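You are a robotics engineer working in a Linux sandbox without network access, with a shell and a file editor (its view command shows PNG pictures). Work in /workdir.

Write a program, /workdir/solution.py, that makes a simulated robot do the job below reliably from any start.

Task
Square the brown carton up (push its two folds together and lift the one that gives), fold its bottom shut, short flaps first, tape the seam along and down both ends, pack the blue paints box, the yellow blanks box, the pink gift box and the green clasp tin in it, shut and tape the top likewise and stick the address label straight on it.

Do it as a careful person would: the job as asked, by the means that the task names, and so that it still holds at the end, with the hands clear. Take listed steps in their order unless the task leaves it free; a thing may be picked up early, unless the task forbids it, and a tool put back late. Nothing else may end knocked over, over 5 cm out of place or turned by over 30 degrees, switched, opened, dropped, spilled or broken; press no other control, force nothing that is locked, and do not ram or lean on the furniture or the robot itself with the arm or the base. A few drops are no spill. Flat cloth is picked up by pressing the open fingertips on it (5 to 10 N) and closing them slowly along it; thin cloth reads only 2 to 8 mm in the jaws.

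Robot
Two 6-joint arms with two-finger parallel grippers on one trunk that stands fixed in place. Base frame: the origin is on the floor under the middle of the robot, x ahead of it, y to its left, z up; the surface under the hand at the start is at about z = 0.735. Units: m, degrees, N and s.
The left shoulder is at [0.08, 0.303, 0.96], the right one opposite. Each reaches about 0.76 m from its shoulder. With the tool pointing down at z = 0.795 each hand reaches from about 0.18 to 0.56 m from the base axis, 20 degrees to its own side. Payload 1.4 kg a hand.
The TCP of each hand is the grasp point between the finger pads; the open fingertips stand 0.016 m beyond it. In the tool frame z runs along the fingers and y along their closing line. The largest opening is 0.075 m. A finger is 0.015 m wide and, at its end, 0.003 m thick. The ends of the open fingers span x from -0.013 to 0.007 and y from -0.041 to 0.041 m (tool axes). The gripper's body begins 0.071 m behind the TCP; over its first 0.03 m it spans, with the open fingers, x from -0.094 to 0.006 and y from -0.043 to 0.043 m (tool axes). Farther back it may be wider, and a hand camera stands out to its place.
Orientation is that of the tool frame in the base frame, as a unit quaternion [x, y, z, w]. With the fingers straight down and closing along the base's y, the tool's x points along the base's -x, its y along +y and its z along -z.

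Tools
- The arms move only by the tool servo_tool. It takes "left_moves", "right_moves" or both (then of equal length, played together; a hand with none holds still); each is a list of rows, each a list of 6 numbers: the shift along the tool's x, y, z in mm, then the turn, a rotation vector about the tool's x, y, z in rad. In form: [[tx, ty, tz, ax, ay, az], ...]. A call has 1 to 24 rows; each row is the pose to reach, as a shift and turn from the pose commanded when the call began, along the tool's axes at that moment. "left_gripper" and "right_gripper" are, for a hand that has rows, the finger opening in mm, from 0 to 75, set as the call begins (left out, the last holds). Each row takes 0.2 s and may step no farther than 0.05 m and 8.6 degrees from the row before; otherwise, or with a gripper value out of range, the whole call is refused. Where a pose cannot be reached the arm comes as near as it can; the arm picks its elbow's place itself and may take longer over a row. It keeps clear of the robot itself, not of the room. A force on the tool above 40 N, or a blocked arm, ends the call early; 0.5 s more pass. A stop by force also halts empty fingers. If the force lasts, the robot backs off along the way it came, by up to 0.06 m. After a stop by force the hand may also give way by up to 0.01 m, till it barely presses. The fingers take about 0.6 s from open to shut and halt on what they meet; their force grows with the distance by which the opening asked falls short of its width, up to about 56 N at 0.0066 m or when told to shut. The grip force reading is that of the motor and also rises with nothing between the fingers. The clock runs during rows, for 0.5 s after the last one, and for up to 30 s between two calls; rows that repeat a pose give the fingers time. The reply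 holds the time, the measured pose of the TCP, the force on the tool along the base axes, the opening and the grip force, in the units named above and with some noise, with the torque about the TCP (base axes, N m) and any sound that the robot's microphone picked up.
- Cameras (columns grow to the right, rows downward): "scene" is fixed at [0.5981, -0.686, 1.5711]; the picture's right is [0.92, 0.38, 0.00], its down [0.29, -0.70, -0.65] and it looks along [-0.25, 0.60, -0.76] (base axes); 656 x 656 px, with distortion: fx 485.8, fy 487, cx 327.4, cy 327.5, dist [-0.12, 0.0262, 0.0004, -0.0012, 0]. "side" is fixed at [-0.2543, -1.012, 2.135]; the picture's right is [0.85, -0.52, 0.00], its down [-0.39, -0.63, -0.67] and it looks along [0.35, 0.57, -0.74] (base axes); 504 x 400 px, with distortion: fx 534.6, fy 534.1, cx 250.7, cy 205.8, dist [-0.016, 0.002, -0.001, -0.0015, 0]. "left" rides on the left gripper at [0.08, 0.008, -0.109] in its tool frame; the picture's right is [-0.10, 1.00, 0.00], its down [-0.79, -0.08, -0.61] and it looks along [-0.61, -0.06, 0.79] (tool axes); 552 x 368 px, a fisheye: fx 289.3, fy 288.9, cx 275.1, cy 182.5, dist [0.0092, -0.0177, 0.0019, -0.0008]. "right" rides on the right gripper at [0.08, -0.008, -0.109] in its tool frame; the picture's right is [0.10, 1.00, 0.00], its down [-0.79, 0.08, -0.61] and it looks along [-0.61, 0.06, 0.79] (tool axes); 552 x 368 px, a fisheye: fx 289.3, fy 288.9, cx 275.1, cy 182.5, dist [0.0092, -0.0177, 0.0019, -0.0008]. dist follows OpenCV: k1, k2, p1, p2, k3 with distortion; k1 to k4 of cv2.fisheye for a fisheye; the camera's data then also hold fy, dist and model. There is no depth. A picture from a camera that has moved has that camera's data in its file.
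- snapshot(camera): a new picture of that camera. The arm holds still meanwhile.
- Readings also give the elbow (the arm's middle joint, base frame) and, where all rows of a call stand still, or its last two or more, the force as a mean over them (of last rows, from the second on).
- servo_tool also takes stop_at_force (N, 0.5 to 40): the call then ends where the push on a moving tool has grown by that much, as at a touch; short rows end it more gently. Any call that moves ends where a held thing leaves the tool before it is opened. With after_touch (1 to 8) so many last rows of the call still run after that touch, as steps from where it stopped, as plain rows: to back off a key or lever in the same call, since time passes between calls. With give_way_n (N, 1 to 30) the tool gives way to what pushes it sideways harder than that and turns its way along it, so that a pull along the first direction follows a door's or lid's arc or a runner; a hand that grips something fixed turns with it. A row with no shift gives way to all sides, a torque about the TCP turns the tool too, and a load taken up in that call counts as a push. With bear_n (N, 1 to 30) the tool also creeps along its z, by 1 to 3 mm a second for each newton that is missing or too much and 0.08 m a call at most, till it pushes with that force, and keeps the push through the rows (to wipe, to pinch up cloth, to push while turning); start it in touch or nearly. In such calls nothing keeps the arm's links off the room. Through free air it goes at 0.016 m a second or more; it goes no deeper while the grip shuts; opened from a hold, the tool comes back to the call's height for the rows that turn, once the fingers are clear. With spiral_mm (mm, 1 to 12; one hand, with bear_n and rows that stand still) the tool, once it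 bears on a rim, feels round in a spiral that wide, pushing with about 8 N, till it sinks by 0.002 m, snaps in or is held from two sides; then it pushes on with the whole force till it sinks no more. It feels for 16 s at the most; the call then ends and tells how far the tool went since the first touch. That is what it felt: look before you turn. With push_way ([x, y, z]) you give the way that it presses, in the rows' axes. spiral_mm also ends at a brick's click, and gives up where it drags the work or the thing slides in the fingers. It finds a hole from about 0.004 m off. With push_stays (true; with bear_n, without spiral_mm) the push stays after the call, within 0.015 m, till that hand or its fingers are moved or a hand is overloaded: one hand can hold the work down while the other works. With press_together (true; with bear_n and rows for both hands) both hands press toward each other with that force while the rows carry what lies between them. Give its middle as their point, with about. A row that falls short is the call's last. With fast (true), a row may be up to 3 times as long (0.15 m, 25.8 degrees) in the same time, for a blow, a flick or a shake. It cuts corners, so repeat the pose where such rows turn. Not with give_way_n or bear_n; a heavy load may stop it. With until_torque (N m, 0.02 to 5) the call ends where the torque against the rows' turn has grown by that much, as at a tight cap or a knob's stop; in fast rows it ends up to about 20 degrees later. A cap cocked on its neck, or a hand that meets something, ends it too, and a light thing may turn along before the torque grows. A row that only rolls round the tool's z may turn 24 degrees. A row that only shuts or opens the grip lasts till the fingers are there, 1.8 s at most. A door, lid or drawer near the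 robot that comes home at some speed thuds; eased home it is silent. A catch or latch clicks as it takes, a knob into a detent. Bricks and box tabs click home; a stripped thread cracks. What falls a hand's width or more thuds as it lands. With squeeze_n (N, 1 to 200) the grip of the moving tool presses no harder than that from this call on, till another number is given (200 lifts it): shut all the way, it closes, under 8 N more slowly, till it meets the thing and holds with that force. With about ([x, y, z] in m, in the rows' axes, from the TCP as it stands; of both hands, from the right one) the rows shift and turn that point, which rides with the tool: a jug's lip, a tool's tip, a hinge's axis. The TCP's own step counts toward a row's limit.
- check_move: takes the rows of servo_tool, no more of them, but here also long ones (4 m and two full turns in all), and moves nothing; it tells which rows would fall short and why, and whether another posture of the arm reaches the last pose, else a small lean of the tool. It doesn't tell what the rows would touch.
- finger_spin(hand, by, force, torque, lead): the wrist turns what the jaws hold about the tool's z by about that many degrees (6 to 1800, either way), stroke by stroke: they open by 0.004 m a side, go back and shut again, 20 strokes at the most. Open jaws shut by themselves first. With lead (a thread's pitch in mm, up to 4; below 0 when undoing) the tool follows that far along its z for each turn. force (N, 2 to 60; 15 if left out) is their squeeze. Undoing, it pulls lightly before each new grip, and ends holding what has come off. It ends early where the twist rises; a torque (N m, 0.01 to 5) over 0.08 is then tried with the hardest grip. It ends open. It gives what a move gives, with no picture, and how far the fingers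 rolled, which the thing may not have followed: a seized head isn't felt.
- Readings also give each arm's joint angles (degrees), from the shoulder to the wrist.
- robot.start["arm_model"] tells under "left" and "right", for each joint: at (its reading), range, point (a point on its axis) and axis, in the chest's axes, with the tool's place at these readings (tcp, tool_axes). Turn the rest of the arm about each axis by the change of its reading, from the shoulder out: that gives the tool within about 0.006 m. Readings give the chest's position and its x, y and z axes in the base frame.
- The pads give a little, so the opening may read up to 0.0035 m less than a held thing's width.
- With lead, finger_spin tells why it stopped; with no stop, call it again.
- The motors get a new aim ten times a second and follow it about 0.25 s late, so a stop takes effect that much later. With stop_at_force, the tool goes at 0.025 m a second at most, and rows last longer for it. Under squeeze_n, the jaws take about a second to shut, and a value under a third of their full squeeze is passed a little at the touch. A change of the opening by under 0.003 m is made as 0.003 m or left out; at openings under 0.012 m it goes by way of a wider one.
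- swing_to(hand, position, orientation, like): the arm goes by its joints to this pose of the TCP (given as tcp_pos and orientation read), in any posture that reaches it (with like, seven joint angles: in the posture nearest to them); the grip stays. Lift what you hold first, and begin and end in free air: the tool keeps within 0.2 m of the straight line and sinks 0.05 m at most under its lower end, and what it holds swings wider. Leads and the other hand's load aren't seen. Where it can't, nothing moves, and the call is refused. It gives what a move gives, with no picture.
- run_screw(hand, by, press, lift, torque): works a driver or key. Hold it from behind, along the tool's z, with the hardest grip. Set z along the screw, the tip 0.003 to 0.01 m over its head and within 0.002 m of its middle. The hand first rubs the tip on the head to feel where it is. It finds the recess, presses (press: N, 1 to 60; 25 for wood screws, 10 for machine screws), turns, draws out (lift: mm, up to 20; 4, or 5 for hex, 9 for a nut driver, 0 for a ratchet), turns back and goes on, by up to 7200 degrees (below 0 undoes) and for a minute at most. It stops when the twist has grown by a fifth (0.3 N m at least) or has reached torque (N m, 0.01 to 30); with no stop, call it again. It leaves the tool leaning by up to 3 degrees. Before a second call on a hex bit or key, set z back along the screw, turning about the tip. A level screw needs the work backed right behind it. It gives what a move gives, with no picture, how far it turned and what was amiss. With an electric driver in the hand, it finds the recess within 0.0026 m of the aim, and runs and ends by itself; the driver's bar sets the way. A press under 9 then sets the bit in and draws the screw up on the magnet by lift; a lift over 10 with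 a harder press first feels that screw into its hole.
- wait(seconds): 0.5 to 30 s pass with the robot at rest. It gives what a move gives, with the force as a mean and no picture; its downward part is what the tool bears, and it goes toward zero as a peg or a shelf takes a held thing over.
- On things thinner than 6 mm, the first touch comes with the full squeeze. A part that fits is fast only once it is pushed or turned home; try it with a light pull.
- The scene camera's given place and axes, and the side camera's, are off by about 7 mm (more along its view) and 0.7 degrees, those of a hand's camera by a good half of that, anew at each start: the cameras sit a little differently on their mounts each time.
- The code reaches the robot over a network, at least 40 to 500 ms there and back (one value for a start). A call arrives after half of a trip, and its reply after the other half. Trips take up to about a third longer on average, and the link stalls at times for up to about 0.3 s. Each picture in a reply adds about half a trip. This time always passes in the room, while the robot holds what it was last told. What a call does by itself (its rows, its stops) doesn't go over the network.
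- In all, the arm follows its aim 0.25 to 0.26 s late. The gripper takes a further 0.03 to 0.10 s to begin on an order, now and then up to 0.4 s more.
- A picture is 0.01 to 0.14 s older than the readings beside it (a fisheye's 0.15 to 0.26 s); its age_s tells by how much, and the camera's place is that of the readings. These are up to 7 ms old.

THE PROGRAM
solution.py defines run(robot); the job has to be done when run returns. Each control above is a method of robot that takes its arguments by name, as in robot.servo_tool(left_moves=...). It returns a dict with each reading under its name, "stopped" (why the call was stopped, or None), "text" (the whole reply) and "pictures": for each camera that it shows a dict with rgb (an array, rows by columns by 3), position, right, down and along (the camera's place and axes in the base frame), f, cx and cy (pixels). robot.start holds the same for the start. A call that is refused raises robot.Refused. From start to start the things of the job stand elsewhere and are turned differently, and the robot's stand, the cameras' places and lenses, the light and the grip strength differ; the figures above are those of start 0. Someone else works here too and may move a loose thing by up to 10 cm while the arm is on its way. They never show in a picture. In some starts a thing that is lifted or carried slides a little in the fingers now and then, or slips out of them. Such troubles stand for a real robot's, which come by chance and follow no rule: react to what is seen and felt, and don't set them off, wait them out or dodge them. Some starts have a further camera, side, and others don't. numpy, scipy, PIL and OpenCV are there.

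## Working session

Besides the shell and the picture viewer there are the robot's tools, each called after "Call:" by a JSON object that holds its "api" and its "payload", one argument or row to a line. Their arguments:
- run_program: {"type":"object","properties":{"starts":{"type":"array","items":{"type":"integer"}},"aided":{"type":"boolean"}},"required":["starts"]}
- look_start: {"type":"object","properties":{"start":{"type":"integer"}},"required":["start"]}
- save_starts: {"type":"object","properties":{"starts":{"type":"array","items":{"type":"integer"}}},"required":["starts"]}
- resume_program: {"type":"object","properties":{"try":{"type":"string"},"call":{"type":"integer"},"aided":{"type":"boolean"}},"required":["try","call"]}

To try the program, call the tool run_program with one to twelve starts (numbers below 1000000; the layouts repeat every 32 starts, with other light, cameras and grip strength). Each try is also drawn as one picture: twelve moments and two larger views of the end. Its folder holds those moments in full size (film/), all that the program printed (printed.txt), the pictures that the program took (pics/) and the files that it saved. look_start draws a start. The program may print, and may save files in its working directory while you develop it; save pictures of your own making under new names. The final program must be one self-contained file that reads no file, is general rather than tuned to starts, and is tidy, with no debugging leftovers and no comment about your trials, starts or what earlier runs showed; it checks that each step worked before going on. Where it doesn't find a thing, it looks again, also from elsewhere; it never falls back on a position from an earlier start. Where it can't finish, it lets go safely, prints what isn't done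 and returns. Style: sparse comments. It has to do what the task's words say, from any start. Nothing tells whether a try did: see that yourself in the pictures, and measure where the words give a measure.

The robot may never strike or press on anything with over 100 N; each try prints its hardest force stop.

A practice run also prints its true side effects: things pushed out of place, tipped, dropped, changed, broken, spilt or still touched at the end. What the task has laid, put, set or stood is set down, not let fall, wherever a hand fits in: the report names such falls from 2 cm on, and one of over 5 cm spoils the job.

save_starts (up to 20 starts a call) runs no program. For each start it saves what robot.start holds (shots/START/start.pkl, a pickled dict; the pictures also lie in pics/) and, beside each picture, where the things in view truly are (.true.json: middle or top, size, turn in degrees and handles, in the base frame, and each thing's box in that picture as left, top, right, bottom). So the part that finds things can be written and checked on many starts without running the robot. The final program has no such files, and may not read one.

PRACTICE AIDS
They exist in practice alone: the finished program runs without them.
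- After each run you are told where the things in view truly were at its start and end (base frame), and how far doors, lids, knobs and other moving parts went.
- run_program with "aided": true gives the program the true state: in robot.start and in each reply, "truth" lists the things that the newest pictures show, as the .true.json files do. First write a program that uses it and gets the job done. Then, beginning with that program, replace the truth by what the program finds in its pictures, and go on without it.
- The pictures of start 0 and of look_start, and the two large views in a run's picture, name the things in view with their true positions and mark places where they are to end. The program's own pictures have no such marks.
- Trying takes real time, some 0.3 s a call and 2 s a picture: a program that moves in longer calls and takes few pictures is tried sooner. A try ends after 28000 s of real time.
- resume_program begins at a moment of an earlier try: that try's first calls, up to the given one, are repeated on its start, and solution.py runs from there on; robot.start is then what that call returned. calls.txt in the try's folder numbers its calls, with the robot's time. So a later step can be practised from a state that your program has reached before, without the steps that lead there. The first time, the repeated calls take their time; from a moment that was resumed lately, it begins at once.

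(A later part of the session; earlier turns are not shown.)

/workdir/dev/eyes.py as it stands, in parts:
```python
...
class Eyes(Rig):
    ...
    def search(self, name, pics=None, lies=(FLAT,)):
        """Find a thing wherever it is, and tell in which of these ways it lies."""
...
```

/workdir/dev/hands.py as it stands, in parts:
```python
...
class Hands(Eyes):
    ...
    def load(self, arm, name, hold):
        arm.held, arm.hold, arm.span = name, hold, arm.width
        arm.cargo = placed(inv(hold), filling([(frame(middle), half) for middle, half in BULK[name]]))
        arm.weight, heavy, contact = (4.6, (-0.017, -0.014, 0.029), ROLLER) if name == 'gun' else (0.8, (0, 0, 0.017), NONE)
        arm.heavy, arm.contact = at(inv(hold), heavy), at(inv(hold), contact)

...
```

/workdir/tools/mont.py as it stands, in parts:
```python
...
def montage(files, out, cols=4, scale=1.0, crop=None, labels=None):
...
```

Call:
{"api": "run_program", "payload": {
  "starts": [331,323,337,345,350,340]
}}

```text
start 331: the program ran to its end; ended at 1875 s after 1043 calls; force stops 0; side effects: none; picture: runs/107_start331/film.png
truly, at the start (base frame, m): brown carton middle [0.295, 0.013, 0.737], turned -86.0 degrees; blue paints box middle [0.349, 0.197, 0.754], turned -11.0 degrees; brown carton inside top [0.251, 0.01, 0.813], turned -86.0 degrees; yellow blanks box middle [0.243, 0.219, 0.752], turned 103.0 degrees; pink gift box middle [0.292, 0.339, 0.749], turned 42.0 degrees; green clasp tin middle [0.435, -0.545, 0.752], turned 89.0 degrees; address label middle [0.591, 0.17, 0.81], turned -78.0 degrees; brown carton back wall middle [0.305, -0.136, 0.746], turned to 178.0 degrees (shut 90.0, open 0.0); brown carton back bottom flap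 middle [0.216, -0.142, 0.746], turned to 0.0 degrees (shut 90.0, open 0.0); brown carton right wall middle [0.307, -0.172, 0.739], turned to 2.0 degrees (shut 90.0, open 0.0); brown carton front bottom flap middle [0.207, 0.007, 0.737], turned to 0.0 degrees (shut 90.0, open 0.0); brown carton left wall middle [0.293, 0.048, 0.743], turned to 2.0 degrees (shut 90.0, open 0.0); brown carton right bottom flap middle [0.222, -0.177, 0.739], turned to -0.0 degrees (shut 90.0, open 0.0); brown carton back top flap middle [0.393, -0.131, 0.746], turned to 0.0 degrees (shut 90.0, open 0.0); brown carton left bottom flap middle [0.208, 0.043, 0.743], turned to 0.0 degrees (shut 90.0, open 0.0); brown carton left top flap middle [0.378, 0.054, 0.743], turned to 0.0 degrees (shut 90.0, open 0.0)
truly, at the end (base frame, m): brown carton middle [0.366, -0.025, 0.787], turned 112.0 degrees; address label middle [0.472, 0.01, 0.84], turned -158.0 degrees; red tape gun middle [0.39, -0.405, 0.764], turned -12.0 degrees; brown carton right top flap middle [0.409, 0.071, 0.834], turned to 90.0 degrees (shut 90.0, open 0.0); brown carton right wall middle [0.395, 0.107, 0.787], turned to 90.9 degrees (shut 90.0, open 0.0); brown carton left top flap middle [0.466, -0.065, 0.832], turned to 93.1 degrees (shut 90.0, open 0.0); brown carton front top flap middle [0.401, -0.01, 0.838], turned to 90.1 degrees (shut 90.0, open 0.0); brown carton left wall middle [0.48, -0.1, 0.787], turned to 90.9 degrees (shut 90.0, open 0.0); brown carton back top flap middle [0.474, 0.017, 0.838], turned to 90.3 degrees (shut 90.0, open 0.0); brown carton back wall middle [0.509, 0.031, 0.787], turned to 89.1 degrees (shut 90.0, open 0.0); label feeder middle [0.616, 0.175, 0.772], turned -78.0 degrees
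truly, parts that move: brown carton back wall turns from 90 (shut) to 0 (open) degrees: 178 at the start, 45 to 178 on the way, 89.1 at the end; brown carton back bottom flap turns from 90 (shut) to 0 (open) degrees: 0 at the start, -16.7 to 90.5 on the way, 90 at the end; brown carton right wall turns from 90 (shut) to 0 (open) degrees: 2 at the start, 2 to 135 on the way, 90.9 at the end; brown carton front bottom flap turns from 90 (shut) to 0 (open) degrees: 0 at the start, -7.7 to 90.5 on the way, 90 at the end; brown carton left wall turns from 90 (shut) to 0 (open) degrees: 2 at the start, 2 to 135 on the way, 90.9 at the end; brown carton right bottom flap turns from 90 (shut) to 0 (open) degrees: -0 at the start, -0 to 172 on the way, 89.7 at the end; brown carton back top flap turns from 90 (shut) to 0 (open) degrees: 0 at the start, -17.8 to 90.4 on the way, 90.3 at the end; brown carton left bottom flap turns from 90 (shut) to 0 (open) degrees: 0 at the start, 0 to 172 on the way, 89.7 at the end
The carton is packed, sealed and labelled.

start 323: the program ran to its end; ended at 1641 s after 924 calls; force stops 0; side effects: none; picture: runs/107_start323/film.png
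truly, at the start (base frame, m): blue paints box middle [0.326, 0.419, 0.754], turned 119.0 degrees; brown carton inside top [0.419, 0.036, 0.813], turned -93.0 degrees; yellow blanks box middle [0.305, 0.178, 0.752], turned -114.0 degrees; pink gift box middle [0.395, 0.256, 0.749], turned 97.0 degrees; green clasp tin middle [0.376, -0.575, 0.752], turned 150.0 degrees; address label middle [0.614, 0.196, 0.81], turned -88.0 degrees; brown carton back bottom flap middle [0.366, -0.112, 0.746], turned to 0.0 degrees (shut 90.0, open 0.0); brown carton right bottom flap middle [0.368, -0.147, 0.739], turned to -0.0 degrees (shut 90.0, open 0.0); brown carton front bottom flap middle [0.375, 0.038, 0.737], turned to 0.0 degrees (shut 90.0, open 0.0); brown carton left bottom flap middle [0.381, 0.073, 0.743], turned to 0.0 degrees (shut 90.0, open 0.0); brown carton back wall middle [0.455, -0.117, 0.746], turned to 178.0 degrees (shut 90.0, open 0.0); brown carton right wall middle [0.453, -0.152, 0.739], turned to 2.0 degrees (shut 90.0, open 0.0); brown carton left wall middle [0.466, 0.068, 0.743], turned to 2.0 degrees (shut 90.0, open 0.0); brown carton back top flap middle [0.544, -0.122, 0.746], turned to 0.0 degrees (shut 90.0, open 0.0); brown carton left top flap middle [0.55, 0.063, 0.743], turned to 0.0 degrees (shut 90.0, open 0.0); label feeder middle [0.64, 0.197, 0.772], turned -88.0 degrees
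truly, at the end (base frame, m): brown carton middle [0.347, -0.019, 0.787], turned 110.0 degrees; address label middle [0.452, 0.013, 0.84], turned -162.0 degrees; brown carton right top flap middle [0.394, 0.077, 0.834], turned to 89.9 degrees (shut 90.0, open 0.0); brown carton right wall middle [0.381, 0.113, 0.787], turned to 89.6 degrees (shut 90.0, open 0.0); brown carton front top flap middle [0.383, -0.006, 0.838], turned to 89.9 degrees (shut 90.0, open 0.0); brown carton back top flap middle [0.455, 0.021, 0.838], turned to 90.2 degrees (shut 90.0, open 0.0); brown carton back wall middle [0.491, 0.034, 0.787], turned to 90.4 degrees (shut 90.0, open 0.0); brown carton left top flap middle [0.444, -0.062, 0.832], turned to 92.5 degrees (shut 90.0, open 0.0)
truly, parts that move: brown carton back bottom flap turns from 90 (shut) to 0 (open) degrees: 0 at the start, -16.6 to 90.5 on the way, 90 at the end; brown carton right bottom flap turns from 90 (shut) to 0 (open) degrees: -0 at the start, -0 to 172 on the way, 89.7 at the end; brown carton front bottom flap turns from 90 (shut) to 0 (open) degrees: 0 at the start, -9.6 to 90.5 on the way, 90 at the end; brown carton left bottom flap turns from 90 (shut) to 0 (open) degrees: 0 at the start, 0 to 172 on the way, 89.7 at the end; brown carton back wall turns from 90 (shut) to 0 (open) degrees: 178 at the start, 45 to 178 on the way, 90.4 at the end; brown carton right wall turns from 90 (shut) to 0 (open) degrees: 2 at the start, 2 to 135 on the way, 89.6 at the end; brown carton left wall turns from 90 (shut) to 0 (open) degrees: 2 at the start, 2 to 135 on the way, 89.6 at the end; brown carton back top flap turns from 90 (shut) to 0 (open) degrees: 0 at the start, -14.7 to 90.4 on the way, 90.2 at the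 end
The carton is packed, sealed and labelled.

start 337: the program ran to its end; ended at 1359 s after 909 calls; force stops 0; side effects: none; picture: runs/107_start337/film.png
truly, at the start (base frame, m): blue paints box middle [0.576, 0.463, 0.754], turned -114.0 degrees; brown carton inside top [0.478, 0.074, 0.813], turned -90.0 degrees; yellow blanks box middle [0.426, 0.234, 0.752], turned -75.0 degrees; pink gift box middle [0.566, 0.358, 0.749], turned -81.0 degrees; green clasp tin middle [0.365, -0.429, 0.752], turned 28.0 degrees; address label middle [0.658, 0.334, 0.81], turned -90.0 degrees; brown carton back bottom flap middle [0.434, -0.076, 0.746], turned to 0.0 degrees (shut 90.0, open 0.0); brown carton left bottom flap middle [0.438, 0.109, 0.743], turned to 0.0 degrees (shut 90.0, open 0.0); brown carton front bottom flap middle [0.434, 0.074, 0.737], turned to 0.0 degrees (shut 90.0, open 0.0); brown carton right bottom flap middle [0.438, -0.111, 0.739], turned to -0.0 degrees (shut 90.0, open 0.0); brown carton left wall middle [0.523, 0.109, 0.743], turned to 2.0 degrees (shut 90.0, open 0.0); brown carton back wall middle [0.523, -0.076, 0.746], turned to 178.0 degrees (shut 90.0, open 0.0); brown carton right wall middle [0.523, -0.111, 0.739], turned to 2.0 degrees (shut 90.0, open 0.0); brown carton left top flap middle [0.608, 0.109, 0.743], turned to 0.0 degrees (shut 90.0, open 0.0); brown carton back top flap middle [0.612, -0.076, 0.746], turned to 0.0 degrees (shut 90.0, open 0.0); brown carton front top flap middle [0.612, 0.074, 0.737], turned to 0.0 degrees (shut 90.0, open 0.0)
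truly, at the end (base frame, m): brown carton middle [0.365, -0.03, 0.787], turned 111.0 degrees; address label middle [0.46, 0.005, 0.84], turned -160.0 degrees; brown carton right top flap middle [0.411, 0.065, 0.834], turned to 89.9 degrees (shut 90.0, open 0.0); brown carton right wall middle [0.398, 0.101, 0.787], turned to 90.6 degrees (shut 90.0, open 0.0); brown carton front top flap middle [0.401, -0.017, 0.838], turned to 90.0 degrees (shut 90.0, open 0.0); brown carton back top flap middle [0.474, 0.009, 0.838], turned to 90.3 degrees (shut 90.0, open 0.0); brown carton back wall middle [0.509, 0.022, 0.787], turned to 89.4 degrees (shut 90.0, open 0.0); red tape gun middle [0.547, -0.304, 0.764], turned 1.0 degrees
truly, parts that move: brown carton back bottom flap turns from 90 (shut) to 0 (open) degrees: 0 at the start, -15.5 to 90.5 on the way, 90 at the end; brown carton left bottom flap turns from 90 (shut) to 0 (open) degrees: 0 at the start, 0 to 172 on the way, 89.7 at the end; brown carton front bottom flap turns from 90 (shut) to 0 (open) degrees: 0 at the start, -7.8 to 90.4 on the way, 90 at the end; brown carton right bottom flap turns from 90 (shut) to 0 (open) degrees: -0 at the start, -0 to 172 on the way, 89.7 at the end; brown carton left wall turns from 90 (shut) to 0 (open) degrees: 2 at the start, 2 to 135 on the way, 90.6 at the end; brown carton back wall turns from 90 (shut) to 0 (open) degrees: 178 at the start, 45 to 178 on the way, 89.4 at the end; brown carton right wall turns from 90 (shut) to 0 (open) degrees: 2 at the start, 2 to 135 on the way, 90.6 at the end; brown carton left top flap turns from 90 (shut) to 0 (open) degrees: 0 at the start, 0 to 172 on the way, 91.3 at the end
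The carton is packed, sealed and labelled.

start 345: the program ran to its end; ended at 1701 s after 1004 calls; force stops 0; side effects: none; picture: runs/107_start345/film.png
truly, at the start (base frame, m): blue paints box middle [0.272, 0.525, 0.754], turned -126.0 degrees; brown carton inside top [0.485, 0.128, 0.813], turned -155.0 degrees; yellow blanks box middle [0.268, 0.36, 0.752], turned -15.0 degrees; pink gift box middle [0.391, 0.501, 0.749], turned 113.0 degrees; green clasp tin middle [0.348, -0.435, 0.752], turned -115.0 degrees; address label middle [0.508, 0.384, 0.81], turned -90.0 degrees; brown carton right wall middle [0.335, 0.01, 0.739], turned to 2.0 degrees (shut 90.0, open 0.0); brown carton back wall middle [0.367, 0.025, 0.746], turned to 178.0 degrees (shut 90.0, open 0.0); brown carton right bottom flap middle [0.3, 0.087, 0.739], turned to -0.0 degrees (shut 90.0, open 0.0); brown carton right top flap middle [0.371, -0.067, 0.739], turned to -0.0 degrees (shut 90.0, open 0.0); brown carton back bottom flap middle [0.33, 0.106, 0.746], turned to 0.0 degrees (shut 90.0, open 0.0); brown carton back top flap middle [0.404, -0.056, 0.746], turned to 0.0 degrees (shut 90.0, open 0.0); red tape gun middle [0.396, -0.252, 0.764], turned 2.0 degrees; brown carton front bottom flap middle [0.467, 0.168, 0.737], turned to 0.0 degrees (shut 90.0, open 0.0); brown carton front top flap middle [0.541, 0.006, 0.737], turned to 0.0 degrees (shut 90.0, open 0.0); brown carton left wall middle [0.536, 0.102, 0.743], turned to 2.0 degrees (shut 90.0, open 0.0)
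truly, at the end (base frame, m): brown carton middle [0.355, -0.026, 0.787], turned 110.0 degrees; address label middle [0.451, 0.017, 0.84], turned -160.0 degrees; red tape gun middle [0.393, -0.252, 0.764], turned 2.0 degrees; label feeder middle [0.534, 0.384, 0.772], turned -90.0 degrees; brown carton front top flap middle [0.391, -0.013, 0.838], turned to 89.9 degrees (shut 90.0, open 0.0); brown carton back top flap middle [0.464, 0.014, 0.838], turned to 90.2 degrees (shut 90.0, open 0.0); brown carton back wall middle [0.5, 0.027, 0.787], turned to 89.9 degrees (shut 90.0, open 0.0)
truly, parts that move: brown carton right wall turns from 90 (shut) to 0 (open) degrees: 2 at the start, 2 to 135 on the way, 90.2 at the end; brown carton back wall turns from 90 (shut) to 0 (open) degrees: 178 at the start, 45 to 178 on the way, 89.9 at the end; brown carton right bottom flap turns from 90 (shut) to 0 (open) degrees: -0 at the start, -0 to 171.4 on the way, 89.7 at the end; brown carton right top flap turns from 90 (shut) to 0 (open) degrees: -0 at the start, -0.1 to 112.3 on the way, 90.1 at the end; brown carton back bottom flap turns from 90 (shut) to 0 (open) degrees: 0 at the start, -15.3 to 90.6 on the way, 90 at the end; brown carton back top flap turns from 90 (shut) to 0 (open) degrees: 0 at the start, -16.3 to 90.4 on the way, 90.2 at the end; brown carton front bottom flap turns from 90 (shut) to 0 (open) degrees: 0 at the start, -7.3 to 90.5 on the way, 90 at the end; brown carton front top flap turns from 90 (shut) to 0 (open) degrees: 0 at the start, -15.8 to 90.3 on the way, 89.9 at the end
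The carton is packed, sealed and labelled.

start 350: the program ran to its end; ended at 1395 s after 905 calls; force stops 0; side effects: none; picture: runs/107_start350/film.png
truly, at the start (base frame, m): blue paints box middle [0.433, 0.54, 0.754], turned 33.0 degrees; brown carton inside top [0.478, 0.124, 0.813], turned -90.0 degrees; yellow blanks box middle [0.371, 0.41, 0.752], turned -96.0 degrees; pink gift box middle [0.556, 0.347, 0.749], turned -17.0 degrees; green clasp tin middle [0.381, -0.377, 0.752], turned -172.0 degrees; address label middle [0.658, 0.384, 0.81], turned -90.0 degrees; brown carton back bottom flap middle [0.434, -0.026, 0.746], turned to 0.0 degrees (shut 90.0, open 0.0); brown carton right bottom flap middle [0.438, -0.061, 0.739], turned to -0.0 degrees (shut 90.0, open 0.0); brown carton front bottom flap middle [0.434, 0.124, 0.737], turned to 0.0 degrees (shut 90.0, open 0.0); brown carton left bottom flap middle [0.438, 0.159, 0.743], turned to 0.0 degrees (shut 90.0, open 0.0); brown carton back wall middle [0.523, -0.026, 0.746], turned to 178.0 degrees (shut 90.0, open 0.0); brown carton right wall middle [0.523, -0.061, 0.739], turned to 2.0 degrees (shut 90.0, open 0.0); brown carton left wall middle [0.523, 0.159, 0.743], turned to 2.0 degrees (shut 90.0, open 0.0); brown carton back top flap middle [0.612, -0.026, 0.746], turned to 0.0 degrees (shut 90.0, open 0.0); brown carton right top flap middle [0.608, -0.061, 0.739], turned to -0.0 degrees (shut 90.0, open 0.0); brown carton front top flap middle [0.612, 0.124, 0.737], turned to 0.0 degrees (shut 90.0, open 0.0)
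truly, at the end (base frame, m): brown carton middle [0.351, -0.02, 0.787], turned 112.0 degrees; address label middle [0.441, 0.016, 0.84], turned -159.0 degrees; brown carton right top flap middle [0.394, 0.075, 0.834], turned to 90.0 degrees (shut 90.0, open 0.0); brown carton right wall middle [0.381, 0.11, 0.787], turned to 92.0 degrees (shut 90.0, open 0.0); brown carton front top flap middle [0.387, -0.005, 0.838], turned to 90.2 degrees (shut 90.0, open 0.0); brown carton back top flap middle [0.46, 0.019, 0.838], turned to 90.3 degrees (shut 90.0, open 0.0); brown carton back wall middle [0.496, 0.033, 0.787], turned to 88.0 degrees (shut 90.0, open 0.0)
truly, parts that move: brown carton back bottom flap turns from 90 (shut) to 0 (open) degrees: 0 at the start, -14.5 to 90.5 on the way, 90 at the end; brown carton right bottom flap turns from 90 (shut) to 0 (open) degrees: -0 at the start, -0 to 172 on the way, 89.7 at the end; brown carton front bottom flap turns from 90 (shut) to 0 (open) degrees: 0 at the start, -11.4 to 90.4 on the way, 90 at the end; brown carton left bottom flap turns from 90 (shut) to 0 (open) degrees: 0 at the start, 0 to 172 on the way, 89.7 at the end; brown carton back wall turns from 90 (shut) to 0 (open) degrees: 178 at the start, 45 to 178 on the way, 88 at the end; brown carton right wall turns from 90 (shut) to 0 (open) degrees: 2 at the start, 2 to 135 on the way, 92 at the end; brown carton left wall turns from 90 (shut) to 0 (open) degrees: 2 at the start, 2 to 135 on the way, 92 at the end; brown carton back top flap turns from 90 (shut) to 0 (open) degrees: 0 at the start, -14.9 to 90.4 on the way, 90.3 at the end
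The carton is packed, sealed and labelled.

start 340: the program ran to its end; ended at 1317 s after 874 calls; force stops 0; side effects: none; picture: runs/107_start340/film.png
truly, at the start (base frame, m): brown carton middle [0.423, 0.074, 0.737], turned -90.0 degrees; blue paints box middle [0.391, 0.431, 0.754], turned -175.0 degrees; brown carton inside top [0.378, 0.074, 0.813], turned -90.0 degrees; yellow blanks box middle [0.277, 0.3, 0.752], turned -70.0 degrees; pink gift box middle [0.484, 0.238, 0.749], turned -96.0 degrees; green clasp tin middle [0.284, -0.467, 0.752], turned 113.0 degrees; address label middle [0.558, 0.334, 0.81], turned -90.0 degrees; brown carton back bottom flap middle [0.334, -0.076, 0.746], turned to 0.0 degrees (shut 90.0, open 0.0); brown carton front bottom flap middle [0.334, 0.074, 0.737], turned to 0.0 degrees (shut 90.0, open 0.0); brown carton back wall middle [0.423, -0.076, 0.746], turned to 178.0 degrees (shut 90.0, open 0.0); brown carton right wall middle [0.423, -0.111, 0.739], turned to 2.0 degrees (shut 90.0, open 0.0); brown carton left bottom flap middle [0.338, 0.109, 0.743], turned to 0.0 degrees (shut 90.0, open 0.0); brown carton left wall middle [0.423, 0.109, 0.743], turned to 2.0 degrees (shut 90.0, open 0.0); brown carton back top flap middle [0.512, -0.076, 0.746], turned to 0.0 degrees (shut 90.0, open 0.0); label feeder middle [0.584, 0.334, 0.772], turned -90.0 degrees; brown carton left top flap middle [0.508, 0.109, 0.743], turned to 0.0 degrees (shut 90.0, open 0.0)
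truly, at the end (base frame, m): brown carton middle [0.356, -0.025, 0.787], turned 112.0 degrees; address label middle [0.453, 0.013, 0.84], turned -158.0 degrees; brown carton right top flap middle [0.4, 0.071, 0.834], turned to 89.9 degrees (shut 90.0, open 0.0); brown carton right wall middle [0.387, 0.107, 0.787], turned to 90.6 degrees (shut 90.0, open 0.0); brown carton front top flap middle [0.392, -0.011, 0.838], turned to 90.1 degrees (shut 90.0, open 0.0); brown carton back top flap middle [0.464, 0.017, 0.838], turned to 90.2 degrees (shut 90.0, open 0.0); label feeder middle [0.584, 0.334, 0.772], turned -90.0 degrees; brown carton back wall middle [0.5, 0.031, 0.787], turned to 89.4 degrees (shut 90.0, open 0.0); red tape gun middle [0.444, -0.306, 0.764], turned 2.0 degrees
truly, parts that move: brown carton back bottom flap turns from 90 (shut) to 0 (open) degrees: 0 at the start, -15 to 90.4 on the way, 90 at the end; brown carton front bottom flap turns from 90 (shut) to 0 (open) degrees: 0 at the start, -10.3 to 90.4 on the way, 90 at the end; brown carton back wall turns from 90 (shut) to 0 (open) degrees: 178 at the start, 45 to 178 on the way, 89.4 at the end; brown carton right wall turns from 90 (shut) to 0 (open) degrees: 2 at the start, 2 to 102.7 on the way, 90.6 at the end; brown carton left bottom flap turns from 90 (shut) to 0 (open) degrees: 0 at the start, 0 to 171.8 on the way, 89.7 at the end; brown carton left wall turns from 90 (shut) to 0 (open) degrees: 2 at the start, 2 to 135 on the way, 90.6 at the end; brown carton back top flap turns from 90 (shut) to 0 (open) degrees: 0 at the start, -16 to 90.4 on the way, 90.2 at the end; brown carton left top flap turns from 90 (shut) to 0 (open) degrees: 0 at the start, 0 to 172 on the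 way, 91.6 at the end
The carton is packed, sealed and labelled.
```

View /workdir/runs/107_start331/film.png

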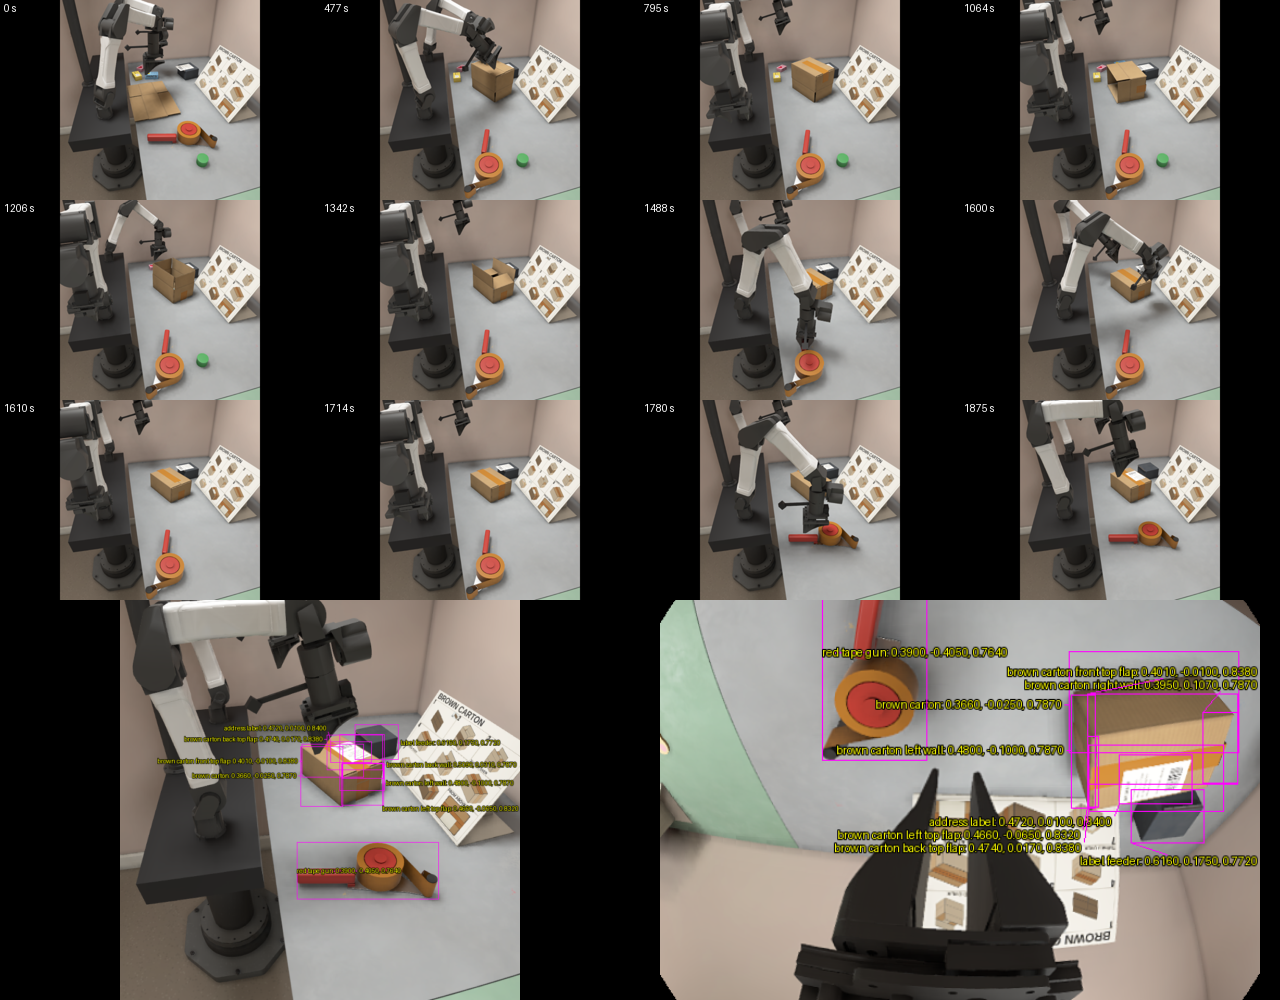

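```bash
cd /workdir && ls runs/107_start331 runs/107_start331/film && ls runs/107_start331/pics | wc -l && tail -3 runs/107_start331/calls.txt | cut -c1-200; cat tools/mont.py
```

```text
runs/107_start331:
calls.txt
film
film.png
pics
printed.txt
solution.py

runs/107_start331/film:
00_0s.png
01_477s.png
02_795s.png
03_1064s.png
04_1206s.png
05_1342s.png
06_1488s.png
07_1600s.png
08_1610s.png
09_1714s.png
10_1780s.png
11_1875s.png
478
1041 1873.7 s snapshot
1042 1874.3 s snapshot
1043 1874.8 s snapshot
import sys, cv2, numpy as np
def montage(files, out, cols=4, scale=1.0, crop=None, labels=None):
    ims=[]
    for i,f in enumerate(files):
        im=cv2.imread(f) if isinstance(f,str) else f
        if im is None: continue
        if crop: im=im[crop[1]:crop[3],crop[0]:crop[2]]
        im=cv2.resize(im,None,fx=scale,fy=scale,interpolation=cv2.INTER_CUBIC if scale>1 else cv2.INTER_AREA)
        lab = labels[i] if labels else (f[-28:] if isinstance(f,str) else str(i))
        cv2.putText(im,lab,(3,12),cv2.FONT_HERSHEY_SIMPLEX,0.4,(0,255,255),1)
        ims.append(im)
    h=max(i.shape[0] for i in ims); w=max(i.shape[1] for i in ims)
    rows=(len(ims)+cols-1)//cols
    M=np.zeros((rows*h,cols*w,3),np.uint8)
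    for k,im in enumerate(ims):
        r,c=divmod(k,cols); M[r*h:r*h+im.shape[0],c*w:c*w+im.shape[1]]=im
    cv2.imwrite(out,M)
if __name__=='__main__':
    import argparse
    a=argparse.ArgumentParser(); a.add_argument('out'); a.add_argument('files',nargs='+'); a.add_argument('-c',type=int,default=4); a.add_argument('-s',type=float,default=1.0); a.add_argument('-r',type=int,nargs=4,default=None)
    x=a.parse_args(); montage(x.files,x.out,x.c,x.s,x.r)
```

```bash
cd /workdir && cat > tools/endv.py <<'E'
"""montage of the program's own scene pictures: after the bottom is taped, when packed, at the end"""
import sys,glob,json,cv2,numpy as np,re
sys.path.insert(0,'tools'); from mont import montage
ims=[];labs=[]
for run in sys.argv[2:]:
    files=sorted(glob.glob(f'runs/{run}/pics/*_scene.png'),key=lambda f:int(re.search(r'/(\d+)_',f[f.rindex('/'):])[1]))
    for share in (0.44,0.5,0.66,0.70,1.0):
        f=files[min(len(files)-1,int(share*len(files)))]
        d=json.load(open(f[:-4]+'.json')) if glob.glob(f[:-4]+'.json') else json.load(open(files[0][:-4]+'.json'))
        p=np.array([0.43,0,0.82])-d['position']; z=p@d['along']; fx=d.get('f',d.get('fx'))
        u,v=d['cx']+fx*(p@d['right'])/z,d['cy']+fx*(p@d['down'])/z; r=int(fx*0.17/z)
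        im=cv2.copyMakeBorder(cv2.imread(f),200,200,200,200,cv2.BORDER_CONSTANT)
        ims.append(cv2.resize(im[int(v)+200-r:int(v)+200+r,int(u)+200-r:int(u)+200+r],(256,256),interpolation=cv2.INTER_CUBIC)); labs.append(run[-8:]+' '+f.split('/')[-1][:-10])
montage(ims,sys.argv[1],5,1.0,None,labs)
E
python3 tools/endv.py /tmp/e107.png 107_start331 107_start323 107_start337 107_start345 107_start350 107_start340
```

```text
(no output)
```

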